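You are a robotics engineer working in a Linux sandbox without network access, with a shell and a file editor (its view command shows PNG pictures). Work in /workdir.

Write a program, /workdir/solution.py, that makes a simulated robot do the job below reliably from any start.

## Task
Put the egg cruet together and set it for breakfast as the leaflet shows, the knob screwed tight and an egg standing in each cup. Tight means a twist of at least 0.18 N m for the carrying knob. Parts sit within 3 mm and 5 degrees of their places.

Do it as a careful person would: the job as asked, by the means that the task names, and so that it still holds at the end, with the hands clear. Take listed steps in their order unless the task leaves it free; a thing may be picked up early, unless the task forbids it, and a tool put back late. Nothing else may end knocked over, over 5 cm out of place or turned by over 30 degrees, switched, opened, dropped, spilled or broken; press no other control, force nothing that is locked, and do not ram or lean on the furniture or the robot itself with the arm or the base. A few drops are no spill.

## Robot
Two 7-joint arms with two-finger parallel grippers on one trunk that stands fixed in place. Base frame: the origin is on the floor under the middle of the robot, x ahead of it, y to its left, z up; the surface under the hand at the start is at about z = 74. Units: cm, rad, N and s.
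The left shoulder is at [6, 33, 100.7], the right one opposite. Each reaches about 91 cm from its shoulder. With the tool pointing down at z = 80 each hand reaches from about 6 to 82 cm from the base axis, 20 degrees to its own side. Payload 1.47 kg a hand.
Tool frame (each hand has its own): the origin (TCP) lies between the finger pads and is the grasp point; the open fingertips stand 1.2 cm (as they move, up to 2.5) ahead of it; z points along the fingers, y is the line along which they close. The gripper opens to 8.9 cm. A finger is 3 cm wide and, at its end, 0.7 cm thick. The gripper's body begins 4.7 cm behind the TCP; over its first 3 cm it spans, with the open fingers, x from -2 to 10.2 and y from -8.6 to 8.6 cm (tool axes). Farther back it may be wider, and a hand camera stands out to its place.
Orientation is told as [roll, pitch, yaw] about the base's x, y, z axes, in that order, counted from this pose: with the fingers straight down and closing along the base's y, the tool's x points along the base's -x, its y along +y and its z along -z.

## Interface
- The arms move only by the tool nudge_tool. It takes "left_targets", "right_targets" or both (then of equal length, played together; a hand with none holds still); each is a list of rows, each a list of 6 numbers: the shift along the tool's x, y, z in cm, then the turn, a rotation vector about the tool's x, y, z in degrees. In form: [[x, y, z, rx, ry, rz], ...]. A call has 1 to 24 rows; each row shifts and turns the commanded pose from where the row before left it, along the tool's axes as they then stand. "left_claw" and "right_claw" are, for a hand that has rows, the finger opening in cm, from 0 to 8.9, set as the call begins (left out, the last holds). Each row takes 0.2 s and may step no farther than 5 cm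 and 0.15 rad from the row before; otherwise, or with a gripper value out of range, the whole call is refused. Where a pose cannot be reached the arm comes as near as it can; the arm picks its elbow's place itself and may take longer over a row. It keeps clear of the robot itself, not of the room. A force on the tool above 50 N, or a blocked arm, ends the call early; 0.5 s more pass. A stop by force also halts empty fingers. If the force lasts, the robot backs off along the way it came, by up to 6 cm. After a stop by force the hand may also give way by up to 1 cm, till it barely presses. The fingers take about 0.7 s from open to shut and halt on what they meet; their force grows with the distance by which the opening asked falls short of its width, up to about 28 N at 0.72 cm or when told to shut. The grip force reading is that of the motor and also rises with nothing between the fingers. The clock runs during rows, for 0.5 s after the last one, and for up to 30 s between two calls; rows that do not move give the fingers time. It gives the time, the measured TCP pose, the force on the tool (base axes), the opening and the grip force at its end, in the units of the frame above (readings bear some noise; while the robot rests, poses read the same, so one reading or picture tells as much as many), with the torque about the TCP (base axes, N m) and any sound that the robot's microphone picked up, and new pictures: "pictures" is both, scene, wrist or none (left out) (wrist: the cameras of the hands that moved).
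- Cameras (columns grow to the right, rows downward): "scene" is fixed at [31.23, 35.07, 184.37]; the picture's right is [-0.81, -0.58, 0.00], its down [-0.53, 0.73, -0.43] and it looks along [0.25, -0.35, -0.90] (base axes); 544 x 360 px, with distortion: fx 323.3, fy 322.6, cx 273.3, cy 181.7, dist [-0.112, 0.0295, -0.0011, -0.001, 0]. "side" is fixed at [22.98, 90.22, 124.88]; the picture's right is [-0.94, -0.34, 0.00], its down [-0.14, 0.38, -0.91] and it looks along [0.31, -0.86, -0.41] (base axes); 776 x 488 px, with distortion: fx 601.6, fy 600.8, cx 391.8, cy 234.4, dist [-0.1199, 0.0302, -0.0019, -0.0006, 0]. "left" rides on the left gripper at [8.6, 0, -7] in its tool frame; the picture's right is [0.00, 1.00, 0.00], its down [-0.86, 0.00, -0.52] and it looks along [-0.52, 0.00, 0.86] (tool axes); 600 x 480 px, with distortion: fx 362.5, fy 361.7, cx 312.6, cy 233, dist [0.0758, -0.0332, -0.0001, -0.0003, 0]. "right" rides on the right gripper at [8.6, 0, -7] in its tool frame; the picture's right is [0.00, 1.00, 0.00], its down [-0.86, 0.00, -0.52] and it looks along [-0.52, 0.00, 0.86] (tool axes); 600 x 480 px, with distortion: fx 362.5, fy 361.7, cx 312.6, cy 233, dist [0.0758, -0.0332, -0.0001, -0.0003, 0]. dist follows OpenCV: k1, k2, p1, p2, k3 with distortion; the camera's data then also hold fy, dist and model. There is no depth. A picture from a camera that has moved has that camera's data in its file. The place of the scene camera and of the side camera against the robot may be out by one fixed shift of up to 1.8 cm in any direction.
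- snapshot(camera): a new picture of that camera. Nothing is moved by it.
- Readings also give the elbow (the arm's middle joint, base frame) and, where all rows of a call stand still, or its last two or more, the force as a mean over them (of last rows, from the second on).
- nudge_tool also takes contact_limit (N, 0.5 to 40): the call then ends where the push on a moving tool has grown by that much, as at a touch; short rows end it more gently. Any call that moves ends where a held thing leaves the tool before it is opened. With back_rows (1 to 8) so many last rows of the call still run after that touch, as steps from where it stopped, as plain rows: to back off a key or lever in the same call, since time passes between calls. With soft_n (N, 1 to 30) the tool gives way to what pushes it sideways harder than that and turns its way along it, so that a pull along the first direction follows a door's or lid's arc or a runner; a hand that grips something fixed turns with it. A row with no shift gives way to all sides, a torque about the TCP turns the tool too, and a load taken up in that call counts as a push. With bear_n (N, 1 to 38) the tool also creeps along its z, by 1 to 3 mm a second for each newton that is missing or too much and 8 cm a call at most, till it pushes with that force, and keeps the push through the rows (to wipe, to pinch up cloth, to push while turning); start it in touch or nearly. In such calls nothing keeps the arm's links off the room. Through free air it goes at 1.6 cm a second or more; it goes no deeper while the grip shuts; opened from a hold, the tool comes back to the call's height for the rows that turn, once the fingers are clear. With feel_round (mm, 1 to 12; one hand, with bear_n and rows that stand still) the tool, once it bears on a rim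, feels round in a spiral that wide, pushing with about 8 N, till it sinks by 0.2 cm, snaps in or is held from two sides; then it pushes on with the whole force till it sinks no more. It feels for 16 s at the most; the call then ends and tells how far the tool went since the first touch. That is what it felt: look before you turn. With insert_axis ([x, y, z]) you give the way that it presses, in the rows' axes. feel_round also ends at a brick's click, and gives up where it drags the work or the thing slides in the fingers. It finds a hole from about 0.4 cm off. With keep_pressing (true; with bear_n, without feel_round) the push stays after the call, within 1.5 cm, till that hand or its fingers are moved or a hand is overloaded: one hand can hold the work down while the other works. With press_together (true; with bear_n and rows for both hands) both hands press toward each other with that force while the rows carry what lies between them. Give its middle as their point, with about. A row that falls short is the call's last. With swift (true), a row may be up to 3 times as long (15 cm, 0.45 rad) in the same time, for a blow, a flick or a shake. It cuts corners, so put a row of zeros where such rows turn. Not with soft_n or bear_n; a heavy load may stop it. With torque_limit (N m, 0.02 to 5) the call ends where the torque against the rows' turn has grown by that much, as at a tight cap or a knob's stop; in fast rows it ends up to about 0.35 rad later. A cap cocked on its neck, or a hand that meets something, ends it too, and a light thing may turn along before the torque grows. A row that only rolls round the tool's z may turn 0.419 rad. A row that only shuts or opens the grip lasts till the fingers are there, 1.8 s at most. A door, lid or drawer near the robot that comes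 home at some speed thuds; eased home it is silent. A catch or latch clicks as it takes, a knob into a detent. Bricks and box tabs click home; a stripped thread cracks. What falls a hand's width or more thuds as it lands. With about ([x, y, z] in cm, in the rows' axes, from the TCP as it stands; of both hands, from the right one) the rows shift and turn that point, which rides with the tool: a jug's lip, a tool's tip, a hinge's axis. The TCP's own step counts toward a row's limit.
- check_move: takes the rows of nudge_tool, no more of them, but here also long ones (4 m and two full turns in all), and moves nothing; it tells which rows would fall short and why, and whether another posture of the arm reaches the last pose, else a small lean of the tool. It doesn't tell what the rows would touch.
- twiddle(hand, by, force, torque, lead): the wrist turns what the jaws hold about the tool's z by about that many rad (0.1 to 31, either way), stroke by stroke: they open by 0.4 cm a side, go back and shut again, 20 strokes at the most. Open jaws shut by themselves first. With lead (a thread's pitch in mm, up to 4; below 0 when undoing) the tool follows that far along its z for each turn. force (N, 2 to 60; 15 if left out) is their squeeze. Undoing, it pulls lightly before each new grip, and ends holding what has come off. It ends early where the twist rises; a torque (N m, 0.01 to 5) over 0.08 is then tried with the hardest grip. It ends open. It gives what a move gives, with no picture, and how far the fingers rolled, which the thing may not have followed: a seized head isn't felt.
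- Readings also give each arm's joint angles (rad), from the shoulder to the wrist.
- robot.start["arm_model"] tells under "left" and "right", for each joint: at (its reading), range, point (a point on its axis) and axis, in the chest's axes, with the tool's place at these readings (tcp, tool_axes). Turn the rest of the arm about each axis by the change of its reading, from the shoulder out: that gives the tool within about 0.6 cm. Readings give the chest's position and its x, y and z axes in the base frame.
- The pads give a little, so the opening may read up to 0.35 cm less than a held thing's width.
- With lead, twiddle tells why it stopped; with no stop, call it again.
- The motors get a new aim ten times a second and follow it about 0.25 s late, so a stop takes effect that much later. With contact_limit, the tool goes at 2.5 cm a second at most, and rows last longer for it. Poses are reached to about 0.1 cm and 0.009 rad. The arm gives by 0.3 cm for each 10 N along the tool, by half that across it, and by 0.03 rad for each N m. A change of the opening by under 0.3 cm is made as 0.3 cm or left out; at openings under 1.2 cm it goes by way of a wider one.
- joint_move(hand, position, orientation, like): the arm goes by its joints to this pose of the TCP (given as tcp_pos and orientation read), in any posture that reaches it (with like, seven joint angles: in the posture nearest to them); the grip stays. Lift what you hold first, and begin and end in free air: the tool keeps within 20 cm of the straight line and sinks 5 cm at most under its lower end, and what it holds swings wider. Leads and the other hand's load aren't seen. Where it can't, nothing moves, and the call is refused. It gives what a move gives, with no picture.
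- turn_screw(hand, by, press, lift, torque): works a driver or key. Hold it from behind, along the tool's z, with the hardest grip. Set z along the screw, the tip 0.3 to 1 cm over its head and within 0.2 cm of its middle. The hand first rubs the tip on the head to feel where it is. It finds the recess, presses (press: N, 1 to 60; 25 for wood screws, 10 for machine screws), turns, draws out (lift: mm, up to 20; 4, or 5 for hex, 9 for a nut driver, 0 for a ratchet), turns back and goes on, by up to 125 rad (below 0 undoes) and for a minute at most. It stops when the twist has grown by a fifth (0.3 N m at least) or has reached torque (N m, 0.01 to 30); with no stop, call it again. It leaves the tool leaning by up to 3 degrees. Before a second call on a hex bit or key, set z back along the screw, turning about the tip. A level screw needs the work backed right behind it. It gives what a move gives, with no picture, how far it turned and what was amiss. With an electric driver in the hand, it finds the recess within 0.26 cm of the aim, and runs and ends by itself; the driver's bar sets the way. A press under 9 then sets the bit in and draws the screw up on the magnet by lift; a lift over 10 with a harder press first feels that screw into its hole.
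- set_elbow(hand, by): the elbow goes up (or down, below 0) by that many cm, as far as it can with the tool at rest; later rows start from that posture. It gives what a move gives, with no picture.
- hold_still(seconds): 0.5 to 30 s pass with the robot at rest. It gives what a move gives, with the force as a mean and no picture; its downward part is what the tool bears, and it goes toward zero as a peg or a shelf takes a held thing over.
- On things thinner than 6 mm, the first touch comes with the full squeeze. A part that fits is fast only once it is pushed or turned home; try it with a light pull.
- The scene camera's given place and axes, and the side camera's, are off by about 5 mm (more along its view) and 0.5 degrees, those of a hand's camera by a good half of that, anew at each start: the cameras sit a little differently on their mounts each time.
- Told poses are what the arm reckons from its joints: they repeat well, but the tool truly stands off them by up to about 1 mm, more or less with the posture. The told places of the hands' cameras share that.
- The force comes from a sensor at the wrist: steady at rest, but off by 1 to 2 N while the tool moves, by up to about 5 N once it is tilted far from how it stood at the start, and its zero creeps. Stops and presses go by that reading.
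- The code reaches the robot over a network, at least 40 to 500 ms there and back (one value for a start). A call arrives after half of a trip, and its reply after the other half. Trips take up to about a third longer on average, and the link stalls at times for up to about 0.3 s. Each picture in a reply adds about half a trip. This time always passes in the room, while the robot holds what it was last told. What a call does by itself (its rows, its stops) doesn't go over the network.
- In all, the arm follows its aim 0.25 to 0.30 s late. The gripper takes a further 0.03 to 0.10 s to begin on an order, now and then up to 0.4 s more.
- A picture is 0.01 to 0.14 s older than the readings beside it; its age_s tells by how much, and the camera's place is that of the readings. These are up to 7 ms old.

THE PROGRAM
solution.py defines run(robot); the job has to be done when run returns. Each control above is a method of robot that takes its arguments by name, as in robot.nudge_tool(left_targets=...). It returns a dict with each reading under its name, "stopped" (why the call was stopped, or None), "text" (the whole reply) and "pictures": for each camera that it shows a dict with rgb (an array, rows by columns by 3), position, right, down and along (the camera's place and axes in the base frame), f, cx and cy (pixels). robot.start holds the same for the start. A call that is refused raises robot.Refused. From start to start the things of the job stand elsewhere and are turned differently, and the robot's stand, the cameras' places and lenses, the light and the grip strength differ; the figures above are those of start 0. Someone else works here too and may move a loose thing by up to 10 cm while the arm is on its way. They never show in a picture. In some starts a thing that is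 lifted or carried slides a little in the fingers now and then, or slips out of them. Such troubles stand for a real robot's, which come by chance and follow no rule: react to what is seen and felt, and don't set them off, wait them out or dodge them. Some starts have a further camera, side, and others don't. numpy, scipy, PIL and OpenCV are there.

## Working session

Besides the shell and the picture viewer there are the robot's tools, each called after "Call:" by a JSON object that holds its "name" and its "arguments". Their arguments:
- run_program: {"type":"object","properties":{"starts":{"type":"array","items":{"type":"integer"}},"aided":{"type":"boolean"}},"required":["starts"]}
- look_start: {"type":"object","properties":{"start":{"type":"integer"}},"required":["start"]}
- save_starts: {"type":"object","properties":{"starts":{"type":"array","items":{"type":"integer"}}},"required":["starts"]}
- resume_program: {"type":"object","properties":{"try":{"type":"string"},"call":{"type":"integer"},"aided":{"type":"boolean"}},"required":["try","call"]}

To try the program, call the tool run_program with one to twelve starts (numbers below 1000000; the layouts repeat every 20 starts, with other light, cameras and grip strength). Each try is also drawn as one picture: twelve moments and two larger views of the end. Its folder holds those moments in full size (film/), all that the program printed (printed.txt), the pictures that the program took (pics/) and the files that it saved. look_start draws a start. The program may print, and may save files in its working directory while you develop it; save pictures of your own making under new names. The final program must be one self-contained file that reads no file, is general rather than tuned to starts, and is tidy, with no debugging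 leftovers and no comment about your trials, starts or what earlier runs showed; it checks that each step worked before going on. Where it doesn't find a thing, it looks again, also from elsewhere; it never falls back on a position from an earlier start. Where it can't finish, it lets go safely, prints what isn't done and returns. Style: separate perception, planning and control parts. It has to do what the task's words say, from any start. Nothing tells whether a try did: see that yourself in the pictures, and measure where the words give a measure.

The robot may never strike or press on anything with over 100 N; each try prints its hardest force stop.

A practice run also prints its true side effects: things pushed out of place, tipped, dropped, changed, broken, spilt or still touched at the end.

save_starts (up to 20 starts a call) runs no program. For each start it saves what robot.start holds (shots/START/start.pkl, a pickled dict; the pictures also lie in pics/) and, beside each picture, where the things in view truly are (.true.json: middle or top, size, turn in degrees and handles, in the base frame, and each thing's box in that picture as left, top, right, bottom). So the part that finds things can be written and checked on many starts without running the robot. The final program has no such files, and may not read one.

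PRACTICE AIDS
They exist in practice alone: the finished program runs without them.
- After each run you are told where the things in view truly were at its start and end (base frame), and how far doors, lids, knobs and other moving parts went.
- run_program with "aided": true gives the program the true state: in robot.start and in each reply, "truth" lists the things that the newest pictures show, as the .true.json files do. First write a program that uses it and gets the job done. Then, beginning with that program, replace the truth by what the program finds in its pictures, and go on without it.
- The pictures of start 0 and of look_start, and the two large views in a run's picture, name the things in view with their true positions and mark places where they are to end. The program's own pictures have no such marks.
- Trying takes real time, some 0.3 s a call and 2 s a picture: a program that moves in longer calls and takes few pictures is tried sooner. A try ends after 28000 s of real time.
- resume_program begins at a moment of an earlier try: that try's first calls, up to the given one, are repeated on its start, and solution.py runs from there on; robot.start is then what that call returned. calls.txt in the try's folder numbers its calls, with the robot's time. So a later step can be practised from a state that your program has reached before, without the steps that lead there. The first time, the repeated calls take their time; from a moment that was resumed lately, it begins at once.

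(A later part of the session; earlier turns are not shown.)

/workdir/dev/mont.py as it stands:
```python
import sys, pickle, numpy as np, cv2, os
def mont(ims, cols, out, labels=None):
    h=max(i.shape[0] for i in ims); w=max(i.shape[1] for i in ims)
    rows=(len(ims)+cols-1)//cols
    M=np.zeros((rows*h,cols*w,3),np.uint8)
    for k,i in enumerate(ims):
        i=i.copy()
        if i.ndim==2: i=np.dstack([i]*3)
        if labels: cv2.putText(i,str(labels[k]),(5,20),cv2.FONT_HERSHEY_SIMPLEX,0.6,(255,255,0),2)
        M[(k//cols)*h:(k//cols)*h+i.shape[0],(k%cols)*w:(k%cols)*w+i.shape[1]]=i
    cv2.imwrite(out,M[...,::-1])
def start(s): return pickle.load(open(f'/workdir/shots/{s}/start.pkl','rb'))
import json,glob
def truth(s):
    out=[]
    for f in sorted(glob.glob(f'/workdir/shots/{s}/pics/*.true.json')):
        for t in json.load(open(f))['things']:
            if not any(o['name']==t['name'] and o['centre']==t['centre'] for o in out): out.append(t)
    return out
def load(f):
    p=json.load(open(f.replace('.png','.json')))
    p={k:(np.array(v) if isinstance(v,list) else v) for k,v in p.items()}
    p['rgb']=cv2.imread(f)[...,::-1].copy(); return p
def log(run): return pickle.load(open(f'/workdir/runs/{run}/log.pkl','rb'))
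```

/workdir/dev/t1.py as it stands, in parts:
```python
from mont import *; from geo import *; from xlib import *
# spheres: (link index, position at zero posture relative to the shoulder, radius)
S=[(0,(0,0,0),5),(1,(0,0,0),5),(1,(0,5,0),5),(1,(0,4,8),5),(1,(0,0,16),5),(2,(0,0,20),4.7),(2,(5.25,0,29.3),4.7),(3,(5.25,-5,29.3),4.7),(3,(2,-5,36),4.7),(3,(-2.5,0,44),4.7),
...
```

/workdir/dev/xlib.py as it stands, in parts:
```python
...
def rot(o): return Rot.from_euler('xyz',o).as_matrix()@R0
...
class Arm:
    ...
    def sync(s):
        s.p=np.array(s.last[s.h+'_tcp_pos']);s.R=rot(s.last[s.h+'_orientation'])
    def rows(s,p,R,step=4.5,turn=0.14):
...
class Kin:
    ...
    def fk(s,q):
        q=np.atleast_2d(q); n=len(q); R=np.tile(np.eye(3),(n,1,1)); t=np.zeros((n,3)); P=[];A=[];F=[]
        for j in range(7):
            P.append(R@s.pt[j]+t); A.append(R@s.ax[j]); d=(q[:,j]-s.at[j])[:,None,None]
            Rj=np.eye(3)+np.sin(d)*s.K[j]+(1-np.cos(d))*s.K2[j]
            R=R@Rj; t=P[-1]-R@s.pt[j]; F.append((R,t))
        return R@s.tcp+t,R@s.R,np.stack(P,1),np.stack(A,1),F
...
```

View /workdir/tmp/a.png

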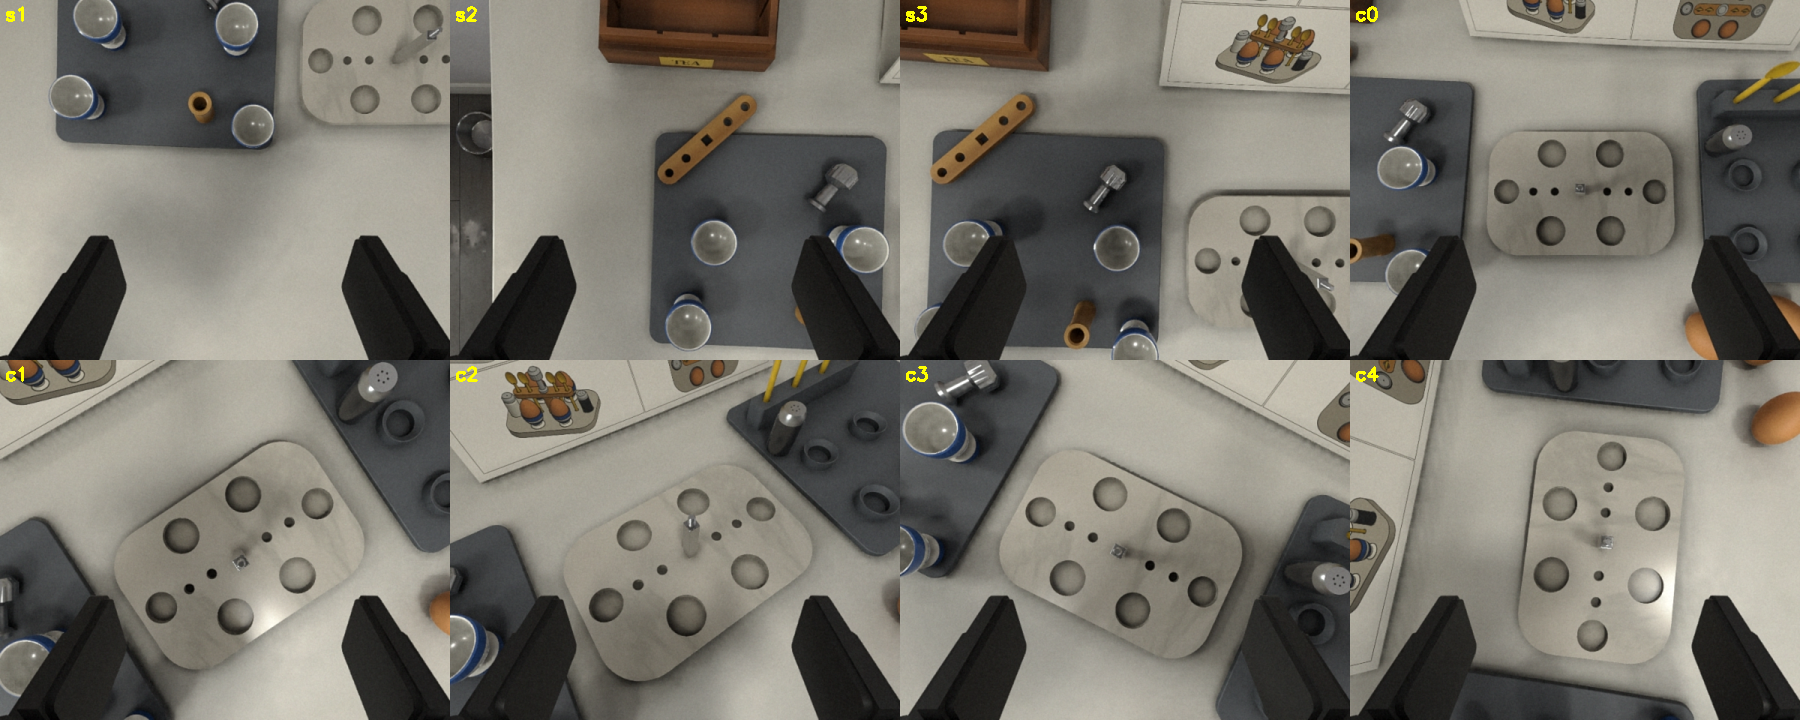

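View /workdir/tmp/b.png

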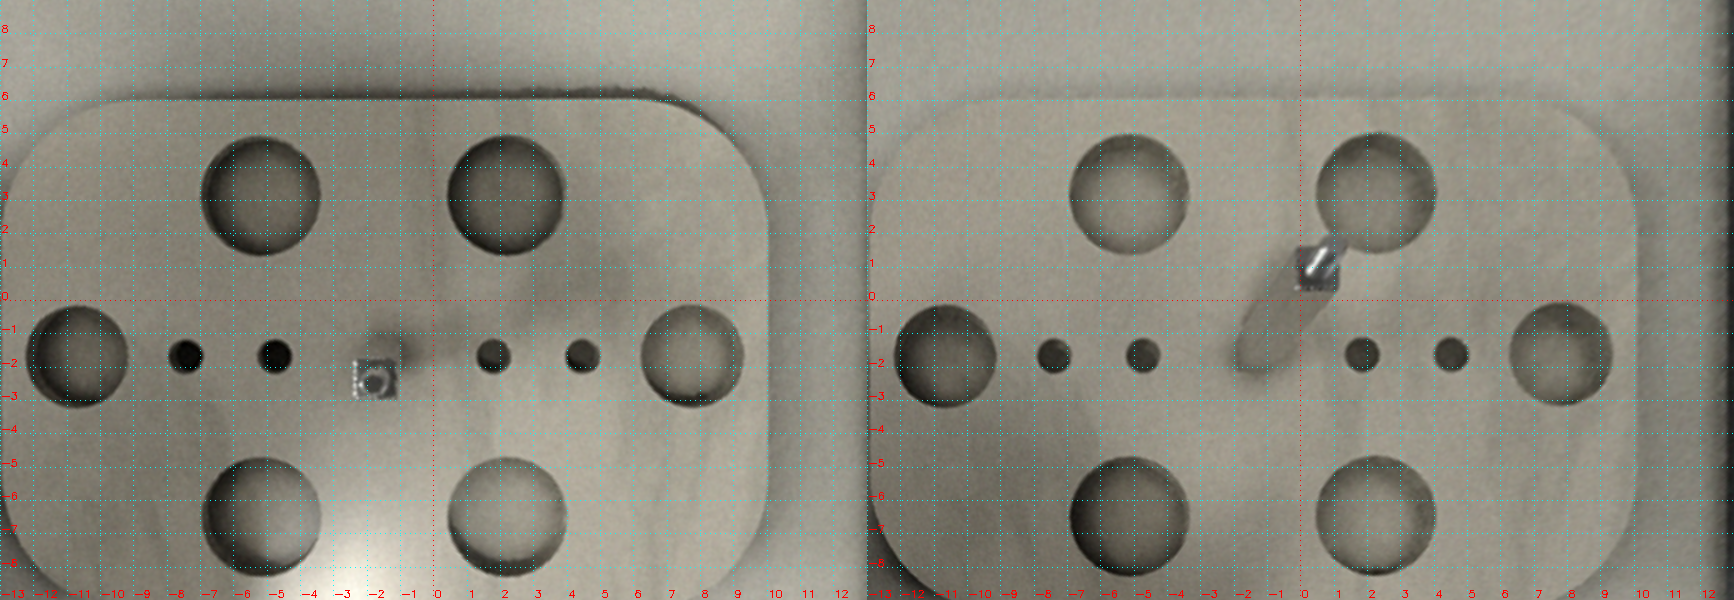

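```bash
cd /workdir/dev; cat > fitlib.py <<'E'
import numpy as np, cv2
from scipy.spatial.transform import Rotation
def unit(v):
    v=np.asarray(v,float); return v/np.maximum(np.linalg.norm(v,axis=-1,keepdims=True),1e-9)
class View:
    def __init__(s,pic,mount=None):
        s.pic=pic; s.told_p=np.array(pic['position'],float)
        A=np.column_stack([pic['right'],pic['down'],pic['along']]); s.told_R=Rotation.from_matrix(A).as_matrix()
        s.f=np.array([pic['f'],pic['fy']]); s.c=np.array([pic['cx'],pic['cy']]); s.dist=np.array(pic['dist'],float)
        s.rgb=pic['rgb']; s.im=cv2.GaussianBlur(s.rgb.astype(np.float32),(0,0),0.8)
        s.mount(np.zeros(6) if mount is None else mount)
    def mount(s,m):
        s.p=s.told_p+s.told_R@m[:3]; s.R=s.told_R@Rotation.from_rotvec(m[3:]).as_matrix()
    def project(s,P):
        d=(P-s.p)@s.R; x=d[...,0]/d[...,2]; y=d[...,1]/d[...,2]; k1,k2,p1,p2,k3=s.dist; r2=x*x+y*y
        g=1+r2*(k1+r2*(k2+r2*k3))
        return np.stack([x*g+2*p1*x*y+p2*(r2+2*x*x),y*g+p1*(r2+2*y*y)+2*p2*x*y],-1)*s.f+s.c
    def sample(s,im,uv):
        uv=uv.astype(np.float32); return cv2.remap(im,uv[...,0],uv[...,1],cv2.INTER_LINEAR,borderMode=cv2.BORDER_REPLICATE)
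    def edges(s,uv,n,reach,sign=0):
        t=np.arange(-reach-1,reach+1.01,0.5); prof=s.sample(s.im,uv[:,None]+t[None,:,None]*n[:,None])
        d=prof[:,2:]-prof[:,:-2]; t=t[1:-1]
        g=np.linalg.norm(d,axis=2)/1.73 if np.all(sign==0) else np.maximum(d.mean(2)*sign,0)
        pk=(g[:,1:-1]>=g[:,:-2])&(g[:,1:-1]>g[:,2:])
        sc=np.where(pk,g[:,1:-1]*np.exp(-0.5*(t[1:-1]/reach)**2),0); i=sc.argmax(1)+1; r=np.arange(len(uv))
        a,b,c=g[r,i-1],g[r,i],g[r,i+1]
        off=t[i]+0.25*(a-c)/np.minimum(a-2*b+c,-1e-6)
        ok=(sc.max(1)>0)&(uv[:,0]>4)&(uv[:,0]<s.rgb.shape[1]-5)&(uv[:,1]>4)&(uv[:,1]<s.rgb.shape[0]-5)&(prof.mean(2).min(1)>0)
        return np.where(ok,off,0),np.where(ok,b,0),prof
def fit(views,outline,x,sig,reaches,step=1e-3,sign=0,x0=None,dark=None):
    x=np.array(x,float); x0=x.copy() if x0 is None else x0; sig=np.array(sig,float); free=np.nonzero(sig>0)[0]
    for reach in reaches:
        Js=[];rs=[];ws=[];ids=[]
        for k,v in enumerate(views):
            P,T,ok=outline(x,v); uv=v.project(P); t=unit(v.project(P+0.01*T)-uv); n=np.stack([t[:,1],-t[:,0]],1)
            off,g,prof=v.edges(uv,n,reach,sign)
            if dark: ok=ok&(prof.mean(2).max(1)>dark)
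            J=np.zeros((len(P),len(free)))
            for a,j in enumerate(free):
                y=x.copy(); y[j]+=step; J[:,a]=((v.project(outline(y,v)[0])-uv)*n).sum(1)/step
            Js.append(J);rs.append(off);ws.append(ok*g*g/(g*g+16));ids.append(np.full(len(P),k))
        J=np.concatenate(Js);r=np.concatenate(rs);w=np.concatenate(ws); d=np.zeros(len(free))
        for it in range(6):
            e=r-J@d; c=max(0.5,reach*0.6**(it+1)); W=w/(1+(e/c)**2)**2/4
            H=J.T@(J*W[:,None])+np.diag(1/sig[free]**2); d=np.linalg.solve(H,J.T@(W*r)+(x0-x)[free]/sig[free]**2)
        x[free]+=d
    return x,dict(e=r-J@d,w=w,ids=np.concatenate(ids),H=H)
def draw(v,P,ok=None,K=1,im=None,col=(255,0,0)):
    im=cv2.resize(v.rgb,None,fx=K,fy=K,interpolation=cv2.INTER_CUBIC) if im is None else im
    uv=(v.project(P)+0.5)*K-0.5
    for i,p in enumerate(uv):
        if (ok is None or ok[i]) and 0<=p[0]<im.shape[1]-1 and 0<=p[1]<im.shape[0]-1: im[int(round(p[1])),int(round(p[0]))]=col
    return im
E
cat > t2.py <<'E'
from mont import *; from fitlib import *
np.set_printoptions(suppress=True,linewidth=200,precision=3)
def holes(sh):
    cx,cy,cr,py,pr,s1,s2,sr=sh; H=[(a*cx,b*cy,cr,36) for a in (1,-1) for b in (1,-1)]+[(0,b*py,pr,32) for b in (1,-1)]+[(0,b*s,sr,16) for b in (1,-1) for s in (s1,s2)]
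    P=[];T=[]
    for x,y,r,n in H:
        a=np.arange(n)*2*np.pi/n; P.append(np.c_[x+r*np.cos(a),y+r*np.sin(a),0*a]); T.append(np.c_[-np.sin(a),np.cos(a),0*a])
    return np.concatenate(P),np.concatenate(T)
def outline(x,v):
    v.mount(x[12:18] if v.pic['hand']=='left' else x[18:24]); P,T=holes(x[4:12]); R=Rotation.from_euler('z',x[3]).as_matrix()
    return P@R.T+x[:3],T@R.T,np.ones(len(P),bool)
sh=[4.8,3.7,1.78,9.2,1.53,3.25,5.95,0.52]
for run,b in (('004_start2',(58.3,-2.45)),('004_start0',None),('004_start10',None),('004_start11',None)):
    V=[View(p) for p in log(run) if p['tag'][0]=='c']
    v=V[0]; best=(-1,)
    gx,gy=[cv2.GaussianBlur(cv2.Sobel(v.im.mean(2),cv2.CV_32F,*d),(0,0),1.5) for d in ((1,0),(0,1))]
    P,T=holes(sh); N=np.c_[T[:,1],-T[:,0],T[:,2]]
    for yaw in np.radians(np.arange(-6,7,2)):
        R=Rotation.from_euler('z',yaw).as_matrix(); C=np.array([[a,c,75.6] for a in np.arange(54,70,.2) for c in np.arange(-8,18,.2)])
        Q=C[:,None]+P[::4]@R.T; uv=v.project(Q); n=unit(v.project(Q+.01*N[::4]@R.T)-uv)
        s=np.tanh((v.sample(gx,uv)*n[...,0]+v.sample(gy,uv)*n[...,1])/20).mean(1); i=s.argmax()
        if s[i]>best[0]: best=(s[i],*C[i],yaw)
    x=np.r_[best[1:],sh,np.zeros(12)]
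    sig=np.r_[1,1,1,.1,[0]*8,([.4]*3+[.008]*3)*2]
    x,inf=fit(V,outline,x,sig,(9,9,6,4,3,2),sign=-1,dark=35)
    sig[4:12]=.1
    x,inf=fit(V,outline,x,sig,(3,2,2),sign=-1,dark=35)
    print(run,round(best[0],2),x[:4],x[4:12],'\n  L',x[12:15],np.degrees(x[15:18]),'R',x[18:21],np.degrees(x[21:24]))
    for k,v in enumerate(V):
        s2=np.zeros(24); s2[:3]=1; s2[3]=.1
        y,i2=fit([v],outline,x,s2,(3,2),sign=-1,dark=35); m=inf['ids']==k
        print('   ',v.pic['hand'],v.pic['tag'],(y-x)[:3],np.degrees(y-x)[3].round(2),'med',np.median(np.abs(inf['e'][m&(inf['w']>.5)])).round(2),np.median(np.abs(i2['e'][i2['w']>.5])).round(2),(i2['w']>.5).sum())
E
python3 t2.py
```

```text
004_start2 1.0 [58.424 -2.622 75.785 -0.001] [4.797 3.672 1.785 9.181 1.53  3.263 5.921 0.494] 
  L [ 0.122 -0.354 -0.044] [-0.435 -0.187  0.208] R [-0.25  -0.106 -0.623] [-0.168 -0.152 -0.002]
    left c0 [ 0.016 -0.004 -0.12 ] 0.01 med 0.22 0.12 271
    left c1 [0.011 0.004 0.013] -0.02 med 0.13 0.1 272
    left c2 [-0.043  0.024  0.056] 0.06 med 0.26 0.14 270
    left c3 [ 0.001 -0.024  0.006] -0.01 med 0.23 0.13 272
    left c4 [ 0.006 -0.024  0.005] -0.02 med 0.23 0.11 272
    left c5 [-0.025  0.009  0.054] -0.11 med 0.25 0.1 272
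    right c0 [ 0.018  0.02  -0.131] 0.06 med 0.21 0.17 272
    right c1 [0.011 0.017 0.038] 0.06 med 0.22 0.15 272
    right c2 [-0.017  0.051  0.015] 0.13 med 0.48 0.11 270
    right c3 [-0.026  0.031  0.023] 0.07 med 0.35 0.19 272
    right c4 [ 0.033 -0.022 -0.008] 0.04 med 0.33 0.12 272
    right c5 [-0.025  0.073 -0.083] 0.11 med 0.39 0.13 272
004_start0 1.0 [63.285  2.577 75.714  0.001] [4.797 3.67  1.787 9.178 1.536 3.259 5.918 0.504] 
  L [ 0.412  0.408 -0.311] [ 0.24  -0.449 -0.057] R [ 0.071  0.063 -0.587] [ 0.058 -0.002 -0.099]
    left c0 [-0.006 -0.029 -0.107] -0.09 med 0.39 0.3 271
    left c1 [0.013 0.005 0.055] -0.07 med 0.27 0.22 272
    left c2 [0.004 0.002 0.005] 0.03 med 0.18 0.18 270
    left c3 [-0.188 -0.213  0.074] -0.11 med 1.13 0.28 272
    left c4 [ 0.306 -0.005  0.032] -0.06 med 1.2 0.17 272
    left c5 [ 0.014 -0.231  0.09 ] 0.08 med 1.14 0.91 87
    right c0 [ 0.004  0.016 -0.117] 0.01 med 0.18 0.11 270
    right c1 [ 0.012 -0.01   0.016] 0.0 med 0.19 0.12 271
    right c2 [-0.024  0.03   0.068] 0.02 med 0.42 0.12 270
    right c3 [-0.002  0.007  0.022] -0.01 med 0.12 0.12 272
    right c4 [ 0.002 -0.018  0.016] -0.02 med 0.2 0.12 272
    right c5 [-0.008  0.008 -0.019] 0.07 med 0.12 0.08 272
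004_start10 0.99 [58.571 12.558 75.743  0.001] [4.789 3.666 1.78  9.17  1.526 3.259 5.916 0.493] 
  L [-0.127 -0.238 -0.468] [ 0.014  0.168 -0.273] R [ 0.385 -0.011 -1.036] [ 0.133 -0.442 -0.013]
    left c0 [ 0.021  0.003 -0.1  ] 0.04 med 0.15 0.11 272
    left c1 [0.025 0.005 0.02 ] 0.02 med 0.27 0.09 272
    left c2 [-0.026  0.01   0.046] 0.02 med 0.13 0.1 268
    left c3 [ 0.013 -0.022  0.009] 0.01 med 0.21 0.1 272
    left c4 [-0.003  0.01  -0.019] 0.03 med 0.14 0.1 272
    left c5 [ 0.011 -0.021 -0.027] -0.06 med 0.1 0.08 264
    right c0 [-0.002 -0.012 -0.067] -0.01 med 0.21 0.14 272
    right c1 [-0.01   0.004  0.03 ] -0.06 med 0.15 0.13 272
    right c2 [-0.051 -0.025  0.107] 0.1 med 0.23 0.14 268
    right c3 [-0.072 -0.113  0.023] -0.01 med 1.06 0.14 272
    right c4 [-0.038  0.075  0.021] 0.02 med 0.77 0.09 272
    right c5 [-0.222 -0.065 -0.079] -0.29 med 1.41 0.17 272
004_start11 0.96 [58.495  7.608 75.745 -0.006] [4.792 3.677 1.776 9.19  1.522 3.263 5.925 0.485] 
  L [-0.488 -0.456 -0.944] [-0.336  1.004 -0.104] R [-0.046 -0.029 -0.423] [-0.34   0.148  0.085]
    left c0 [ 0.037  0.069 -0.186] 0.25 med 0.43 0.13 272
    left c1 [-0.051 -0.08  -0.06 ] 0.1 med 0.86 0.21 272
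    left c2 [-0.006  0.002 -0.016] -0.05 med 0.26 0.23 272
    left c3 [-0.026  0.288 -0.011] 0.26 med 1.18 0.2 272
    left c4 [-0.256 -0.398 -0.02 ] -0.13 med 1.19 0.18 184
    left c5 [-0.422  0.036 -0.268] 0.33 med 1.21 0.21 153
    right c0 [ 0.006  0.013 -0.106] 0.03 med 0.16 0.11 272
    right c1 [-0.007 -0.003  0.001] -0.01 med 0.15 0.12 269
    right c2 [-0.015 -0.004  0.078] 0.0 med 0.25 0.11 270
    right c3 [-0.005  0.     0.016] 0.01 med 0.13 0.11 266
    right c4 [ 0.011 -0.009 -0.003] -0.03 med 0.17 0.11 270
    right c5 [ 0.001 -0.004 -0.004] 0.02 med 0.12 0.1 268
```

```bash
cd /workdir/dev; cat > t3.py <<'E'
from mont import *; from fitlib import *
from scipy.optimize import least_squares
np.set_printoptions(suppress=True,linewidth=200,precision=3)
exec(open('t2.py').read().split('def outline')[0].split('precision=3)')[1])
sh=np.array([4.8,3.675,1.785,9.18,1.53,3.26,5.92,0.5])
def ol(x,v):
    P,T=holes(sh); R=Rotation.from_rotvec(x[3:6]).as_matrix(); return P@R.T+x[:3],T@R.T,np.ones(len(P),bool)
B={'004_start2':(58.4,-2.6),'004_start0':(63.3,2.6),'004_start10':(58.5,12.5),'004_start11':(58.5,7.6)}
D={}
for run,b in B.items():
    V=[View(p) for p in log(run) if p['tag'][0]=='c']; D[run]=[]
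    for v in V:
        gx,gy=[cv2.GaussianBlur(cv2.Sobel(v.im.mean(2),cv2.CV_32F,*d),(0,0),1.5) for d in ((1,0),(0,1))]
        P,T=holes(sh); N=np.c_[T[:,1],-T[:,0],T[:,2]]
        C=np.array([[b[0]+a,b[1]+c,75.7] for a in np.arange(-1.5,1.5,.1) for c in np.arange(-1.5,1.5,.1)])
        Q=C[:,None]+P[::2]; uv=v.project(Q); n=unit(v.project(Q+.01*N[::2])-uv)
        s=np.tanh((v.sample(gx,uv)*n[...,0]+v.sample(gy,uv)*n[...,1])/20).mean(1)
        x,inf=fit([v],ol,np.r_[C[s.argmax()],0,0,0],[1,1,1,.03,.03,.03],(5,3,2,2),sign=-1,dark=35)
        P,T,_=ol(x,v); uv=v.project(P); t=unit(v.project(P+.01*T)-uv); n=np.c_[t[:,1],-t[:,0]]
        off,g,_=v.edges(uv,n,2,-1); D[run].append((v,uv+n*off[:,None],n,(g*g/(g*g+16))*(np.abs(off)<1)))
def res(x,run,shape,mode):
    out=[]
    P,T=holes(shape); R=Rotation.from_euler('z',x[3]).as_matrix(); P=P@R.T+x[:3]
    for v,uv,n,w in D[run]:
        h=v.pic['hand']=='right'; v.mount(x[4+6*h:10+6*h]); u=v.project(P)
        if mode: u=(u-v.c)*(1+x[16+h])+v.c
        out.append(((u-uv)*n).sum(1)*np.sqrt(w))
    return np.concatenate(out)
for mode in (0,1):
  for run,b in B.items():
    x0=np.r_[b,75.7,0,np.zeros(14),sh]
    r=least_squares(lambda x:np.r_[res(x[:18],run,x[18:],mode),x[16:18]*.1],x0,loss='soft_l1',f_scale=.3); x=r.x
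    print(run,x[:4],x[18:],'rms',np.sqrt(np.mean(r.fun**2)).round(3),'\n  L',x[4:7],np.degrees(x[7:10]),'R',x[10:13],np.degrees(x[13:16]),x[16:18])
    if mode==0:
      E=[]
      for v,uv,n,w in D[run]:
        P,T=holes(x[18:]); R=Rotation.from_euler('z',x[3]).as_matrix(); P=P@R.T+x[:3]
        E.append(least_squares(lambda d:((v.project(P+d)-uv)*n).sum(1)*np.sqrt(w),np.zeros(3)).x)
      print((np.array(E).T*10).round(2))
E
python3 t3.py
```

```text
004_start2 [58.45  -2.615 75.789 -0.006] [4.722 3.612 1.754 9.039 1.503 3.211 5.825 0.483] rms 0.365 
  L [ 0.11  -0.352  0.405] [-0.45  -0.169  0.462] R [-0.274 -0.095 -0.172] [-0.148 -0.099  0.248] [ 0. -0.]
[[ 0.06  0.13 -0.38  0.03  0.13 -0.25  0.12  0.13 -0.18 -0.2   0.32 -0.34]
 [-0.04 -0.01  0.19 -0.28 -0.28  0.1   0.13  0.16  0.47  0.3  -0.25  0.38]
 [-0.48 -0.12  0.45 -0.06 -0.03  0.62 -0.68  0.07  0.16  0.1  -0.17 -0.35]]
004_start0 [63.305  2.523 75.924 -0.032] [4.762 3.634 1.769 9.099 1.521 3.231 5.857 0.493] rms 0.984 
  L [ 0.543 -0.024 -0.3  ] [-0.351 -0.416  1.967] R [-0.071  0.203 -0.518] [0.318 0.447 1.533] [0. 0.]
[[ 0.28  0.7  -0.27 -0.12  1.73 -0.17 -0.19  0.28 -0.78 -0.75  0.72 -1.5 ]
 [-0.34 -0.55 -0.03 -1.21 -0.19 -0.75  0.18  0.38  0.41  0.69  0.77  0.41]
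 [-0.21  1.    0.12  1.44  0.46  0.45 -1.22 -0.49  0.36 -0.05 -0.34  0.15]]
004_start10 [58.484 12.586 75.746  0.019] [4.728 3.62  1.758 9.059 1.508 3.218 5.838 0.484] rms 0.545 
  L [-0.056 -0.182 -0.069] [ 0.045  0.045 -1.257] R [ 0.22  -0.068 -0.698] [-0.072 -0.225 -1.005] [-0. -0.]
[[ 0.44  0.41  0.1   0.55  0.29  0.89 -0.24 -0.22 -0.44 -0.46 -0.29 -1.33]
 [ 0.13  0.1  -0.03 -0.49  0.4  -0.45  0.12  0.11 -0.21 -0.47  0.25 -0.79]
 [-0.97 -0.41 -0.1  -0.49 -0.7  -0.18 -0.16  0.45  0.66  0.34  0.41  0.28]]
004_start11 [58.365  7.525 75.717  0.034] [4.735 3.619 1.753 9.056 1.501 3.216 5.838 0.481] rms 1.325 
  L [-0.539 -0.316 -0.42 ] [-0.46   1.206 -2.242] R [-0.371  0.083 -0.151] [-0.304  0.725 -2.304] [ 0. -0.]
[[-0.28 -0.97  0.02 -0.1  -2.11 -2.08  0.3   0.2   0.2   0.57  0.96  1.68]
 [ 0.03 -0.47  0.14  1.35 -2.51 -0.17 -0.09 -0.17 -0.24  0.71 -0.94  0.08]
 [-2.3  -1.17 -1.36 -0.95  0.22 -0.47  0.58  1.12  0.53  1.54  1.03  1.06]]
004_start2 [58.437 -2.612 75.796 -0.005] [4.756 3.639 1.767 9.104 1.514 3.235 5.868 0.487] rms 0.365 
  L [ 0.106 -0.354  0.474] [-0.452 -0.162  0.452] R [-0.276 -0.096 -0.232] [-0.149 -0.1    0.243] [-0.01  -0.006]
004_start0 [63.303  2.523 75.925 -0.032] [4.766 3.637 1.771 9.107 1.522 3.234 5.862 0.493] rms 0.984 
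  L [ 0.546 -0.027 -0.364] [-0.358 -0.421  1.956] R [-0.07   0.206 -0.471] [0.325 0.443 1.523] [ 0.001 -0.003]
004_start10 [58.539 12.591 75.775  0.016] [4.871 3.728 1.81  9.326 1.552 3.314 6.012 0.499] rms 0.536 
  L [-0.041 -0.189 -0.391] [ 0.05   0.014 -1.116] R [ 0.188 -0.087 -0.486] [-0.107 -0.161 -0.879] [-0.019 -0.037]
004_start11 [58.273  7.55  75.769  0.032] [4.957 3.79  1.834 9.483 1.57  3.371 6.116 0.504] rms 1.305 
  L [-0.563 -0.298 -0.213] [-0.425  1.269 -2.086] R [-0.401  0.103 -0.389] [-0.28   0.78  -2.142] [-0.055 -0.04 ]
```

```bash
cd /workdir/dev; python3 - <<'E'
s=open('t3.py').read()
s=s.split('def res(')[0].replace("        P,T,_=ol(x,v);","        print(run,v.pic['hand'],v.pic['tag'],x[:3],np.degrees(x[3:]),np.median(np.abs(inf['e'])).round(2),v.pic['age_s'],v.pic['read']['stopped'])\n        P,T,_=ol(x,v);").replace("for run,b in B.items():","for run,b in list(B.items())[1::2]:")
exec(s)
E
```

```text
004_start0 left c0 [63.573  2.679 75.317] [ 0.359 -0.13  -0.104] 0.21 0.068 None
004_start0 left c1 [63.642  2.617 75.489] [ 0.115 -0.301 -0.107] 0.16 0.071 None
004_start0 left c2 [63.734  2.569 75.573] [ 0.063 -0.349 -0.028] 0.09 0.066 None
004_start0 left c3 [63.249  2.676 75.499] [ 0.303 -0.011 -0.152] 0.14 0.065 None
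004_start0 left c4 [63.841  2.324 75.463] [-0.201 -0.185 -0.045] 0.12 0.09 None
004_start0 left c5 [63.12   1.999 75.465] [ 0.033  0.258 -0.289] 0.11 0.072 None
004_start0 right c0 [63.387  2.671 75.018] [-0.046 -0.068 -0.021] 0.11 0.069 None
004_start0 right c1 [63.289  2.652 75.141] [-0.116  0.092 -0.022] 0.15 0.088 None
004_start0 right c2 [63.479  2.828 75.268] [ 0.02  -0.125 -0.01 ] 0.14 0.087 None
004_start0 right c3 [63.381  2.617 75.154] [-0.065  0.149 -0.036] 0.13 0.086 None
004_start0 right c4 [63.227  2.648 75.143] [-0.06   0.004 -0.052] 0.15 0.064 None
004_start0 right c5 [63.489  2.83  75.217] [-0.014  0.14   0.058] 0.1 0.079 None
004_start11 left c0 [58.395  7.806 74.633] [ 0.383 -0.306 -0.094] 0.11 0.031 None
004_start11 left c1 [58.186  7.668 74.746] [ 0.144  0.116 -0.325] 0.1 0.022 None
004_start11 left c2 [58.655  7.55  74.746] [ 0.288 -0.061 -0.164] 0.11 0.03 None
004_start11 left c3 [58.28   7.788 74.84 ] [ 0.364 -0.021 -0.121] 0.1 0.039 None
004_start11 left c4 [58.206  7.41  74.837] [-0.263  0.096 -0.523] 0.1 0.036 None
004_start11 left c5 [58.4    7.043 74.996] [ 0.19   0.354 -0.431] 0.09 0.035 None
004_start11 right c0 [58.73   7.657 75.221] [ 0.285 -0.04  -0.195] 0.21 0.034 None
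004_start11 right c1 [58.582  7.697 75.323] [ 0.298 -0.143 -0.259] 0.15 0.042 None
004_start11 right c2 [58.724  7.81  75.491] [ 0.36  -0.145 -0.162] 0.12 0.036 None
004_start11 right c3 [58.659  7.558 75.333] [ 0.159 -0.11  -0.226] 0.21 0.022 None
004_start11 right c4 [58.486  7.76  75.335] [ 0.344 -0.115 -0.289] 0.17 0.04 None
004_start11 right c5 [58.591  7.736 75.255] [-0.148  0.024 -0.294] 0.13 0.036 None
```

```bash
cd /workdir/dev; python3 - <<'E'
s=open('t3.py').read()
s=s.replace("r=least_squares(lambda x:np.r_[res(x[:18],run,x[18:],mode),x[16:18]*.1],x0,loss='soft_l1',f_scale=.3); x=r.x","F=lambda x:np.r_[res(x[:18],run,x[18:],mode),x[16:18]*.1]; x=gn(F,x0); r=lambda:0; r.fun=F(x)")
s=s.replace("def res(","""def gn(F,x):
    x=x.copy()
    for it in range(8):
        r=F(x); J=np.array([(F(x+1e-4*e)-r)/1e-4 for e in np.eye(len(x))]).T; w=np.ones(len(r)) if it<3 else 1/(1+(r/.4)**2)
        x-=np.linalg.solve(J.T@(J*w[:,None]),J.T@(w*r))
    return x
def res(""")
open('t3.py','w').write(s)
E
python3 t3.py
```

```text
004_start2 [58.451 -2.615 75.787 -0.006] [4.725 3.615 1.756 9.045 1.505 3.213 5.829 0.484] rms 0.367 
  L [ 0.116 -0.35   0.386] [-0.445 -0.18   0.501] R [-0.276 -0.095 -0.189] [-0.148 -0.095  0.285] [0. 0.]
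[[ 0.06  0.11 -0.4   0.02  0.11 -0.25  0.12  0.12 -0.18 -0.21  0.31 -0.35]
 [-0.02  0.    0.2  -0.27 -0.26  0.1   0.14  0.17  0.48  0.31 -0.23  0.41]
 [-0.51 -0.1   0.46 -0.04 -0.02  0.61 -0.74  0.06  0.16  0.09 -0.19 -0.35]]
004_start0 [63.317  2.533 75.921 -0.036] [4.735 3.609 1.758 9.044 1.512 3.212 5.817 0.488] rms 1.002 
  L [ 0.535 -0.056 -0.116] [-0.422 -0.418  2.18 ] R [-0.103  0.239 -0.349] [0.393 0.52  1.76 ] [0. 0.]
[[ 0.19  0.75 -0.16 -0.13  1.8  -0.21 -0.15  0.31 -0.78 -0.76  0.78 -1.59]
 [-0.26 -0.47  0.02 -1.13 -0.15 -0.76  0.07  0.36  0.37  0.66  0.78  0.32]
 [ 0.09  0.89 -0.01  1.39  0.37  0.45 -0.76 -0.51  0.48  0.05 -0.28  0.39]]
004_start10 [58.479 12.587 75.748  0.019] [4.714 3.61  1.753 9.032 1.504 3.209 5.821 0.484] rms 0.561 
  L [-0.034 -0.183  0.015] [ 0.036  0.01  -1.275] R [ 0.256 -0.073 -0.609] [-0.074 -0.282 -1.021] [0. 0.]
[[ 0.38  0.37  0.08  0.56  0.24  0.9  -0.23 -0.15 -0.36 -0.46 -0.23 -1.41]
 [ 0.13  0.06 -0.06 -0.53  0.4  -0.44  0.1   0.07 -0.23 -0.55  0.28 -0.81]
 [-0.85 -0.48 -0.17 -0.56 -0.75 -0.15 -0.06  0.32  0.6   0.27  0.3   0.23]]
004_start11 [58.416  7.538 75.709  0.027] [4.695 3.586 1.737 8.978 1.486 3.187 5.787 0.475] rms 1.427 
  L [-0.618 -0.339 -0.174] [-0.428  1.337 -1.921] R [-0.314  0.055  0.151] [-0.33   0.621 -1.896] [0. 0.]
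[[-0.21 -0.82  0.1  -0.17 -2.12 -2.76  0.12  0.04  0.15  0.41  0.68  1.37]
 [ 0.01 -0.51  0.11  1.66 -2.92 -0.08 -0.05 -0.18 -0.14  0.57 -0.83  0.05]
 [-1.61 -1.11 -1.03 -0.83  0.44 -0.72  0.71  0.61  0.39  1.08  0.61  0.94]]
004_start2 [58.435 -2.612 75.796 -0.006] [4.765 3.645 1.771 9.12  1.517 3.241 5.879 0.489] rms 0.367 
  L [ 0.112 -0.355  0.466] [-0.452 -0.17   0.474] R [-0.276 -0.096 -0.261] [-0.148 -0.099  0.264] [-0.012 -0.006]
004_start0 [63.311  2.534 75.924 -0.036] [4.746 3.618 1.762 9.065 1.516 3.22  5.831 0.489] rms 1.001 
  L [ 0.54  -0.062 -0.214] [-0.433 -0.426  2.174] R [-0.099  0.243 -0.289] [0.402 0.512 1.756] [ 0.001 -0.005]
004_start10 [58.534 12.591 75.777  0.016] [4.853 3.714 1.805 9.292 1.547 3.303 5.99  0.498] rms 0.553 
  L [-0.022 -0.189 -0.328] [ 0.048 -0.018 -1.121] R [ 0.229 -0.104 -0.411] [-0.131 -0.227 -0.876] [-0.017 -0.036]
004_start11 [58.335  7.562 75.745  0.025] [4.884 3.732 1.805 9.343 1.546 3.32  6.023 0.494] rms 1.389 
  L [-0.623 -0.275  0.195] [-0.317  1.38  -1.743] R [-0.344  0.062 -0.168] [-0.333  0.671 -1.741] [-0.054 -0.03 ]
```

```bash
cd /workdir/dev; python3 - <<'E'
s=open('t3.py').read().split('for mode in (0,1)')[0].replace("for run,b in B.items():","for run,b in list(B.items())[1::2]:")
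exec(s)
for run in D:
  for v,uv,n,w in D[run]:
    x=np.r_[B[run],75.7,0,0,0]
    v.mount(np.zeros(6))
    F=lambda x:((v.project(ol(x,v)[0])-uv)*n).sum(1)*np.sqrt(w)
    x=gn(F,x); r=v.pic['read']; h=v.pic['hand']
    from xlib import rot
    R=rot(r[h+'_orientation']); 
    print(h,v.pic['tag'],x[:3],np.degrees(x[3:]),F(x).std().round(2),R.T@(v.told_p-r[h+'_tcp_pos']),np.degrees(Rotation.from_matrix(R.T@v.told_R).as_euler('xyz')))
E
```

```text
left c0 [63.567  2.68  75.31 ] [ 0.453 -0.493 -0.116] 0.22 [ 8.747  0.162 -6.961] [-31.107  -0.011  89.974]
left c1 [63.64   2.619 75.489] [ 0.084 -0.381 -0.102] 0.2 [ 8.738  0.066 -6.985] [-31.014   0.029  89.981]
left c2 [63.734  2.57  75.57 ] [ 0.067 -0.453 -0.024] 0.17 [ 8.74   0.045 -6.921] [-31.029  -0.119  89.981]
left c3 [63.25   2.675 75.498] [ 0.359  0.001 -0.158] 0.22 [ 8.649  0.145 -7.054] [-31.08    0.089  89.998]
left c4 [63.84   2.326 75.462] [-0.258 -0.283 -0.041] 0.19 [ 8.736 -0.066 -6.954] [-31.122  -0.056  90.02 ]
left c5 [63.121  1.999 75.465] [ 0.009  0.3   -0.31 ] 0.17 [ 8.475  0.022 -7.026] [-31.259   0.054  89.92 ]
right c0 [63.386  2.673 75.002] [-0.086 -0.202 -0.024] 0.21 [ 8.621  0.003 -7.021] [-31.111   0.057  89.956]
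right c1 [63.288  2.651 75.137] [-0.105  0.119 -0.02 ] 0.21 [ 8.606  0.047 -7.002] [-31.129   0.079  89.948]
right c2 [63.481  2.83  75.262] [ 0.03  -0.151 -0.01 ] 0.17 [ 8.674  0.035 -7.032] [-31.084  -0.02   89.916]
right c3 [63.381  2.618 75.146] [-0.131  0.238 -0.035] 0.2 [ 8.62   0.034 -7.045] [-30.984  -0.026  90.008]
right c4 [63.227  2.648 75.139] [-0.079  0.031 -0.044] 0.19 [ 8.602  0.018 -7.034] [-31.149  -0.005  89.921]
right c5 [63.49   2.834 75.21 ] [0.012 0.148 0.066] 0.17 [ 8.676 -0.005 -7.009] [-31.161  -0.035  89.908]
left c0 [58.393  7.805 74.599] [ 0.659 -0.735 -0.085] 0.21 [ 8.578 -0.152 -7.071] [-31.113   0.09   90.019]
left c1 [58.186  7.668 74.74 ] [ 0.164  0.185 -0.327] 0.19 [ 8.536 -0.121 -7.074] [-31.039  -0.027  90.023]
left c2 [58.657  7.549 74.739] [ 0.293 -0.117 -0.161] 0.19 [ 8.569 -0.109 -7.13 ] [-31.077   0.088  90.019]
left c3 [58.279  7.788 74.834] [ 0.441 -0.007 -0.124] 0.2 [ 8.674 -0.114 -7.013] [-31.074   0.087  90.019]
left c4 [58.205  7.411 74.833] [-0.326  0.138 -0.521] 0.18 [ 8.536  0.059 -7.077] [-31.117  -0.028  90.054]
left c5 [58.402  7.04  74.989] [ 0.195  0.382 -0.437] 0.16 [ 8.753 -0.021 -7.038] [-31.186   0.052  90.13 ]
right c0 [58.731  7.66  75.199] [ 0.449 -0.021 -0.187] 0.21 [ 8.644 -0.002 -6.991] [-30.997   0.04   90.079]
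right c1 [58.58   7.697 75.319] [ 0.374 -0.136 -0.273] 0.21 [ 8.579 -0.024 -6.919] [-31.12    0.092  90.029]
right c2 [58.728  7.814 75.479] [ 0.409 -0.184 -0.159] 0.19 [ 8.597 -0.038 -6.985] [-31.055  -0.002  89.992]
right c3 [58.657  7.557 75.331] [ 0.223 -0.299 -0.248] 0.2 [ 8.643 -0.036 -6.998] [-31.027   0.085  90.089]
right c4 [58.485  7.761 75.325] [ 0.435 -0.108 -0.299] 0.21 [ 8.658  0.006 -7.002] [-31.109   0.113  90.046]
right c5 [58.592  7.742 75.247] [-0.121  0.014 -0.303] 0.18 [ 8.558  0.031 -7.008] [-31.157  -0.103  90.074]
```

```bash
cd /workdir/dev; python3 - <<'E'
s=open('t3.py').read().split('for mode in (0,1)')[0].replace("for run,b in B.items():","for run,b in list(B.items())[1::2]:")
exec(s)
for run in D:
  x0=np.r_[B[run],75.7,0,np.zeros(14),sh]
  for hand in ('left','right'):
    def F(y):
        out=[]; P=ol(np.r_[y[:3],0,0,y[3]],None)[0]
        for v,uv,n,w in D[run]:
            if v.pic['hand']==hand: v.mount(y[4:]); out.append(((v.project(P)-uv)*n).sum(1)*np.sqrt(w))
        return np.concatenate(out)
    y=np.r_[B[run],75.7,0,np.zeros(6)]; print(F(y).std()); y=gn(F,y); print(hand,y,F(y).reshape(6,-1).std(1))
v=D[run][0][0]; print(np.column_stack([v.pic['right'],v.pic['down'],v.pic['along']]),v.told_R)
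E
```

```text
3.65521578533241
left [63.414  2.302 75.722 -0.005  0.349 -0.107 -0.23  -0.006  0.002  0.003] [0.356 0.223 0.243 0.264 0.318 0.205]
1.4492052063993692
right [63.284  2.571 75.711  0.006  0.058  0.058 -0.593  0.001  0.    -0.006] [0.308 0.265 0.415 0.213 0.279 0.212]
3.0311703103812153
left [58.097  7.606 76.031  0.012 -0.326 -0.119 -1.283 -0.007  0.013 -0.016] [0.373 0.297 1.812 0.629 0.834 0.245]
1.639248667927288
right [58.488  7.589 75.759  0.001 -0.079 -0.028 -0.443 -0.006  0.004 -0.006] [0.273 0.23  0.276 0.228 0.244 0.205]
[[-0.001 -0.993  0.119]
 [-1.     0.001 -0.003]
 [ 0.003 -0.119 -0.993]] [[-0.001 -0.993  0.119]
 [-1.     0.001 -0.003]
 [ 0.003 -0.119 -0.993]]
```

```bash
cd /workdir/dev; cat > t4.py <<'E'
from mont import *; from xlib import *
np.set_printoptions(suppress=True,linewidth=200,precision=2)
for run in ('004_start0','004_start2','004_start11'):
  for h in ('left','right'):
    d=start(int(run.split('start')[1])); k=Kin(d,h)
    O=[];Q=[]
    for p in log(run):
        if p['hand']!=h: continue
        r=p['read']; R=rot(r[h+'_orientation']); O.append(p['position']-(r[h+'_tcp_pos']+R@[8.6,0,-7])); Q.append(k.fk(np.array(r[h+'_joint angles']))[0][0]-r[h+'_tcp_pos'])
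    print(run,h); print(np.c_[np.array(O).T,np.zeros(3),np.array(Q).T])
E
python3 t4.py
```

```text
004_start0 left
[[ 0.08  0.13  0.1   0.06  0.14  0.08  0.11  0.09  0.1   0.09  0.11  0.   -0.01 -0.04  0.01 -0.04 -0.02  0.04  0.03 -0.02 -0.01  0.01  0.01]
 [-0.1  -0.11 -0.04 -0.2  -0.16 -0.12 -0.1  -0.12 -0.12 -0.09 -0.11  0.    0.05  0.02 -0.02  0.1  -0.05  0.04  0.01  0.   -0.05  0.09  0.01]
 [ 0.03  0.06  0.07  0.03  0.06  0.06  0.08  0.07  0.04  0.04  0.03  0.    0.04 -0.07  0.07 -0.1   0.03  0.07  0.08 -0.02  0.01  0.02 -0.03]]
004_start0 right
[[ 0.02  0.03  0.   -0.01  0.    0.03  0.03 -0.02  0.01 -0.03  0.02  0.    0.01  0.04  0.04 -0.01 -0.02 -0.01  0.01  0.   -0.02  0.01  0.01]
 [-0.01 -0.02 -0.04 -0.05 -0.   -0.04 -0.02 -0.03 -0.02 -0.07  0.    0.    0.01 -0.02  0.09  0.04  0.07 -0.    0.03  0.04  0.02  0.03  0.05]
 [ 0.08  0.02  0.04  0.01  0.03  0.    0.08  0.05  0.03  0.    0.01  0.    0.04 -0.02  0.01  0.03 -0.01 -0.08  0.02  0.02 -0.12 -0.   -0.1 ]]
004_start2 left
[[ 0.08  0.09  0.05  0.05  0.05  0.05  0.02  0.03 -0.    0.01  0.02  0.   -0.01  0.02  0.03 -0.    0.03 -0.04  0.04 -0.05  0.    0.02 -0.03]
 [-0.14 -0.14 -0.13 -0.17 -0.15 -0.1  -0.14 -0.11 -0.15 -0.09 -0.13  0.    0.03 -0.02  0.13 -0.04  0.04 -0.01  0.01 -0.01 -0.02  0.07 -0.  ]
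 [ 0.09  0.03  0.05  0.02  0.05  0.02  0.07  0.04  0.02  0.04  0.06  0.    0.    0.    0.1  -0.04 -0.02 -0.01  0.05 -0.01  0.03  0.01 -0.03]]
004_start2 right
[[ 0.01 -0.02 -0.01 -0.01  0.02 -0.02 -0.   -0.03  0.01 -0.02  0.03  0.    0.01 -0.03  0.01  0.03  0.03 -0.08 -0.02 -0.05 -0.06  0.01  0.05]
 [ 0.02 -0.06 -0.01 -0.02 -0.03  0.02  0.   -0.   -0.01 -0.02 -0.02  0.    0.   -0.    0.11 -0.01 -0.09  0.05  0.07  0.16  0.07  0.03  0.01]
 [ 0.03  0.02  0.03  0.05  0.    0.01  0.05  0.03  0.02 -0.02  0.04  0.   -0.01 -0.02 -0.05  0.08 -0.01 -0.09  0.04  0.04 -0.06 -0.03  0.11]]
004_start11 left
[[-0.09 -0.06 -0.03 -0.1  -0.06 -0.03 -0.07 -0.02 -0.08 -0.11 -0.06  0.   -0.04  0.   -0.01 -0.03 -0.04  0.01 -0.01  0.   -0.03 -0.02 -0.01]
 [ 0.1   0.11  0.13  0.1   0.15  0.15  0.15  0.12  0.08  0.12  0.11  0.    0.04  0.07  0.07  0.02  0.04  0.02  0.04  0.04 -0.03  0.04  0.04]
 [ 0.01  0.05  0.18  0.07  0.04  0.03  0.04  0.05  0.03  0.02  0.09  0.   -0.08  0.01  0.02 -0.09 -0.02  0.03 -0.02  0.02 -0.03 -0.02  0.02]]
004_start11 right
[[ 0.02  0.04  0.   -0.01  0.04  0.01 -0.01  0.05  0.01 -0.01  0.04  0.    0.01 -0.03 -0.02 -0.04 -0.01 -0.04 -0.02 -0.05 -0.03  0.04  0.02]
 [ 0.02  0.03  0.04 -0.    0.    0.03  0.04  0.02  0.05  0.05  0.06  0.    0.05  0.01  0.05  0.02  0.04  0.1   0.08  0.14  0.04  0.05  0.02]
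 [ 0.01  0.01  0.03  0.02  0.02 -0.08 -0.01  0.02  0.03  0.01  0.02  0.    0.02 -0.04  0.   -0.05 -0.06  0.03  0.03 -0.02  0.02  0.03  0.02]]
```

```bash
cd /workdir/dev; python3 - <<'E'
s=open('t3.py').read().split('for mode in (0,1)')[0]
exec(s)
for free in (1,0):
 for run in D:
  for hand in ('left','right'):
    def F(y):
        out=[]; P=holes(y[10:])[0]@Rotation.from_euler('z',y[3]).as_matrix().T+y[:3]
        for v,uv,n,w in D[run]:
            if v.pic['hand']==hand: v.mount(y[4:10]); out.append(((v.project(P)-uv)*n).sum(1)*np.sqrt(w))
        return np.r_[np.concatenate(out),(y[10:]-s0)*(0 if free else 1000),y[7:10]/.004*1.0]
    s0=np.array([4.7,3.6,1.745,9,1.495,3.2,5.8,.48])
    y=np.r_[B[run],75.7,0,np.zeros(6),s0]; y=gn(F,y); print(hand[0],y[:4],y[4:7],np.degrees(y[7:10]).round(2),y[10:] if free else '',F(y)[:-11].reshape(6,-1).std(1).round(2))
E
```

```text
l [58.469 -2.652 75.735 -0.005] [ 0.063 -0.382  0.553] [-0.49 -0.05  0.4 ] [4.706 3.603 1.754 9.012 1.504 3.202 5.809 0.492] [0.2  0.25 0.24 0.23 0.22 0.23]
r [58.472 -2.589 75.732 -0.001] [-0.266 -0.119  0.207] [-0.19 -0.15  0.04] [4.669 3.574 1.729 8.94  1.479 3.175 5.762 0.464] [0.23 0.21 0.45 0.2  0.52 0.22]
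l [63.48   2.317 75.716 -0.005] [ 0.346 -0.084  0.571] [-0.31  0.1   0.15] [4.662 3.57  1.729 8.933 1.481 3.175 5.754 0.471] [0.23 0.21 0.24 0.23 0.33 0.21]
r [63.322  2.574 75.71   0.006] [ 0.056  0.083 -0.135] [ 0.09  0.03 -0.4 ] [4.721 3.612 1.765 9.035 1.516 3.207 5.822 0.504] [0.25 0.26 0.43 0.21 0.26 0.21]
l [58.549 12.545 75.721 -0.001] [-0.176 -0.248  0.112] [-0.    0.27 -0.14] [4.698 3.594 1.747 8.992 1.499 3.194 5.796 0.485] [0.23 0.27 0.2  0.22 0.25 0.19]
r [58.404 12.55  75.718  0.001] [-0.018 -0.015 -0.487] [-0.06  0.18 -0.02] [4.706 3.604 1.749 9.015 1.498 3.201 5.81  0.478] [0.21 0.23 0.17 0.17 0.24 0.2 ]
l [58.132  7.597 76.021  0.011] [-0.34  -0.092 -0.759] [-0.36  0.81 -0.89] [4.715 3.61  1.756 9.023 1.508 3.202 5.812 0.494] [0.29 0.29 1.82 0.64 0.84 0.25]
r [58.519  7.585 75.75   0.   ] [-0.087 -0.003  0.05 ] [-0.3   0.24 -0.28] [4.717 3.613 1.744 9.036 1.495 3.206 5.822 0.472] [0.2  0.22 0.28 0.18 0.24 0.2 ]
l [58.471 -2.654 75.735 -0.005] [ 0.059 -0.381  0.591] [-0.49 -0.04  0.36]  [0.2  0.26 0.24 0.24 0.23 0.23]
r [58.46  -2.586 75.737 -0.002] [-0.263 -0.13   0.003] [-0.21 -0.16  0.07]  [0.24 0.22 0.45 0.21 0.52 0.22]
l [63.462  2.312 75.718 -0.005] [ 0.347 -0.092  0.35 ] [-0.33  0.1   0.13]  [0.25 0.2  0.24 0.24 0.32 0.21]
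r [63.331  2.577 75.709  0.006] [ 0.053  0.089 -0.019] [ 0.1   0.03 -0.37]  [0.24 0.27 0.43 0.21 0.27 0.21]
l [58.549 12.548 75.721  0.001] [-0.176 -0.249  0.093] [-0.01  0.27 -0.22]  [0.23 0.27 0.19 0.23 0.25 0.19]
r [58.401 12.55  75.718  0.001] [-0.019 -0.015 -0.443] [-0.06  0.18 -0.03]  [0.22 0.23 0.17 0.17 0.24 0.2 ]
l [58.141  7.593 76.009  0.013] [-0.357 -0.086 -0.665] [-0.34  0.85 -0.99]  [0.27 0.3  1.78 0.64 0.89 0.27]
r [58.525  7.582 75.75   0.001] [-0.089  0.004  0.155] [-0.28  0.24 -0.32]  [0.2  0.23 0.28 0.19 0.24 0.2 ]
```

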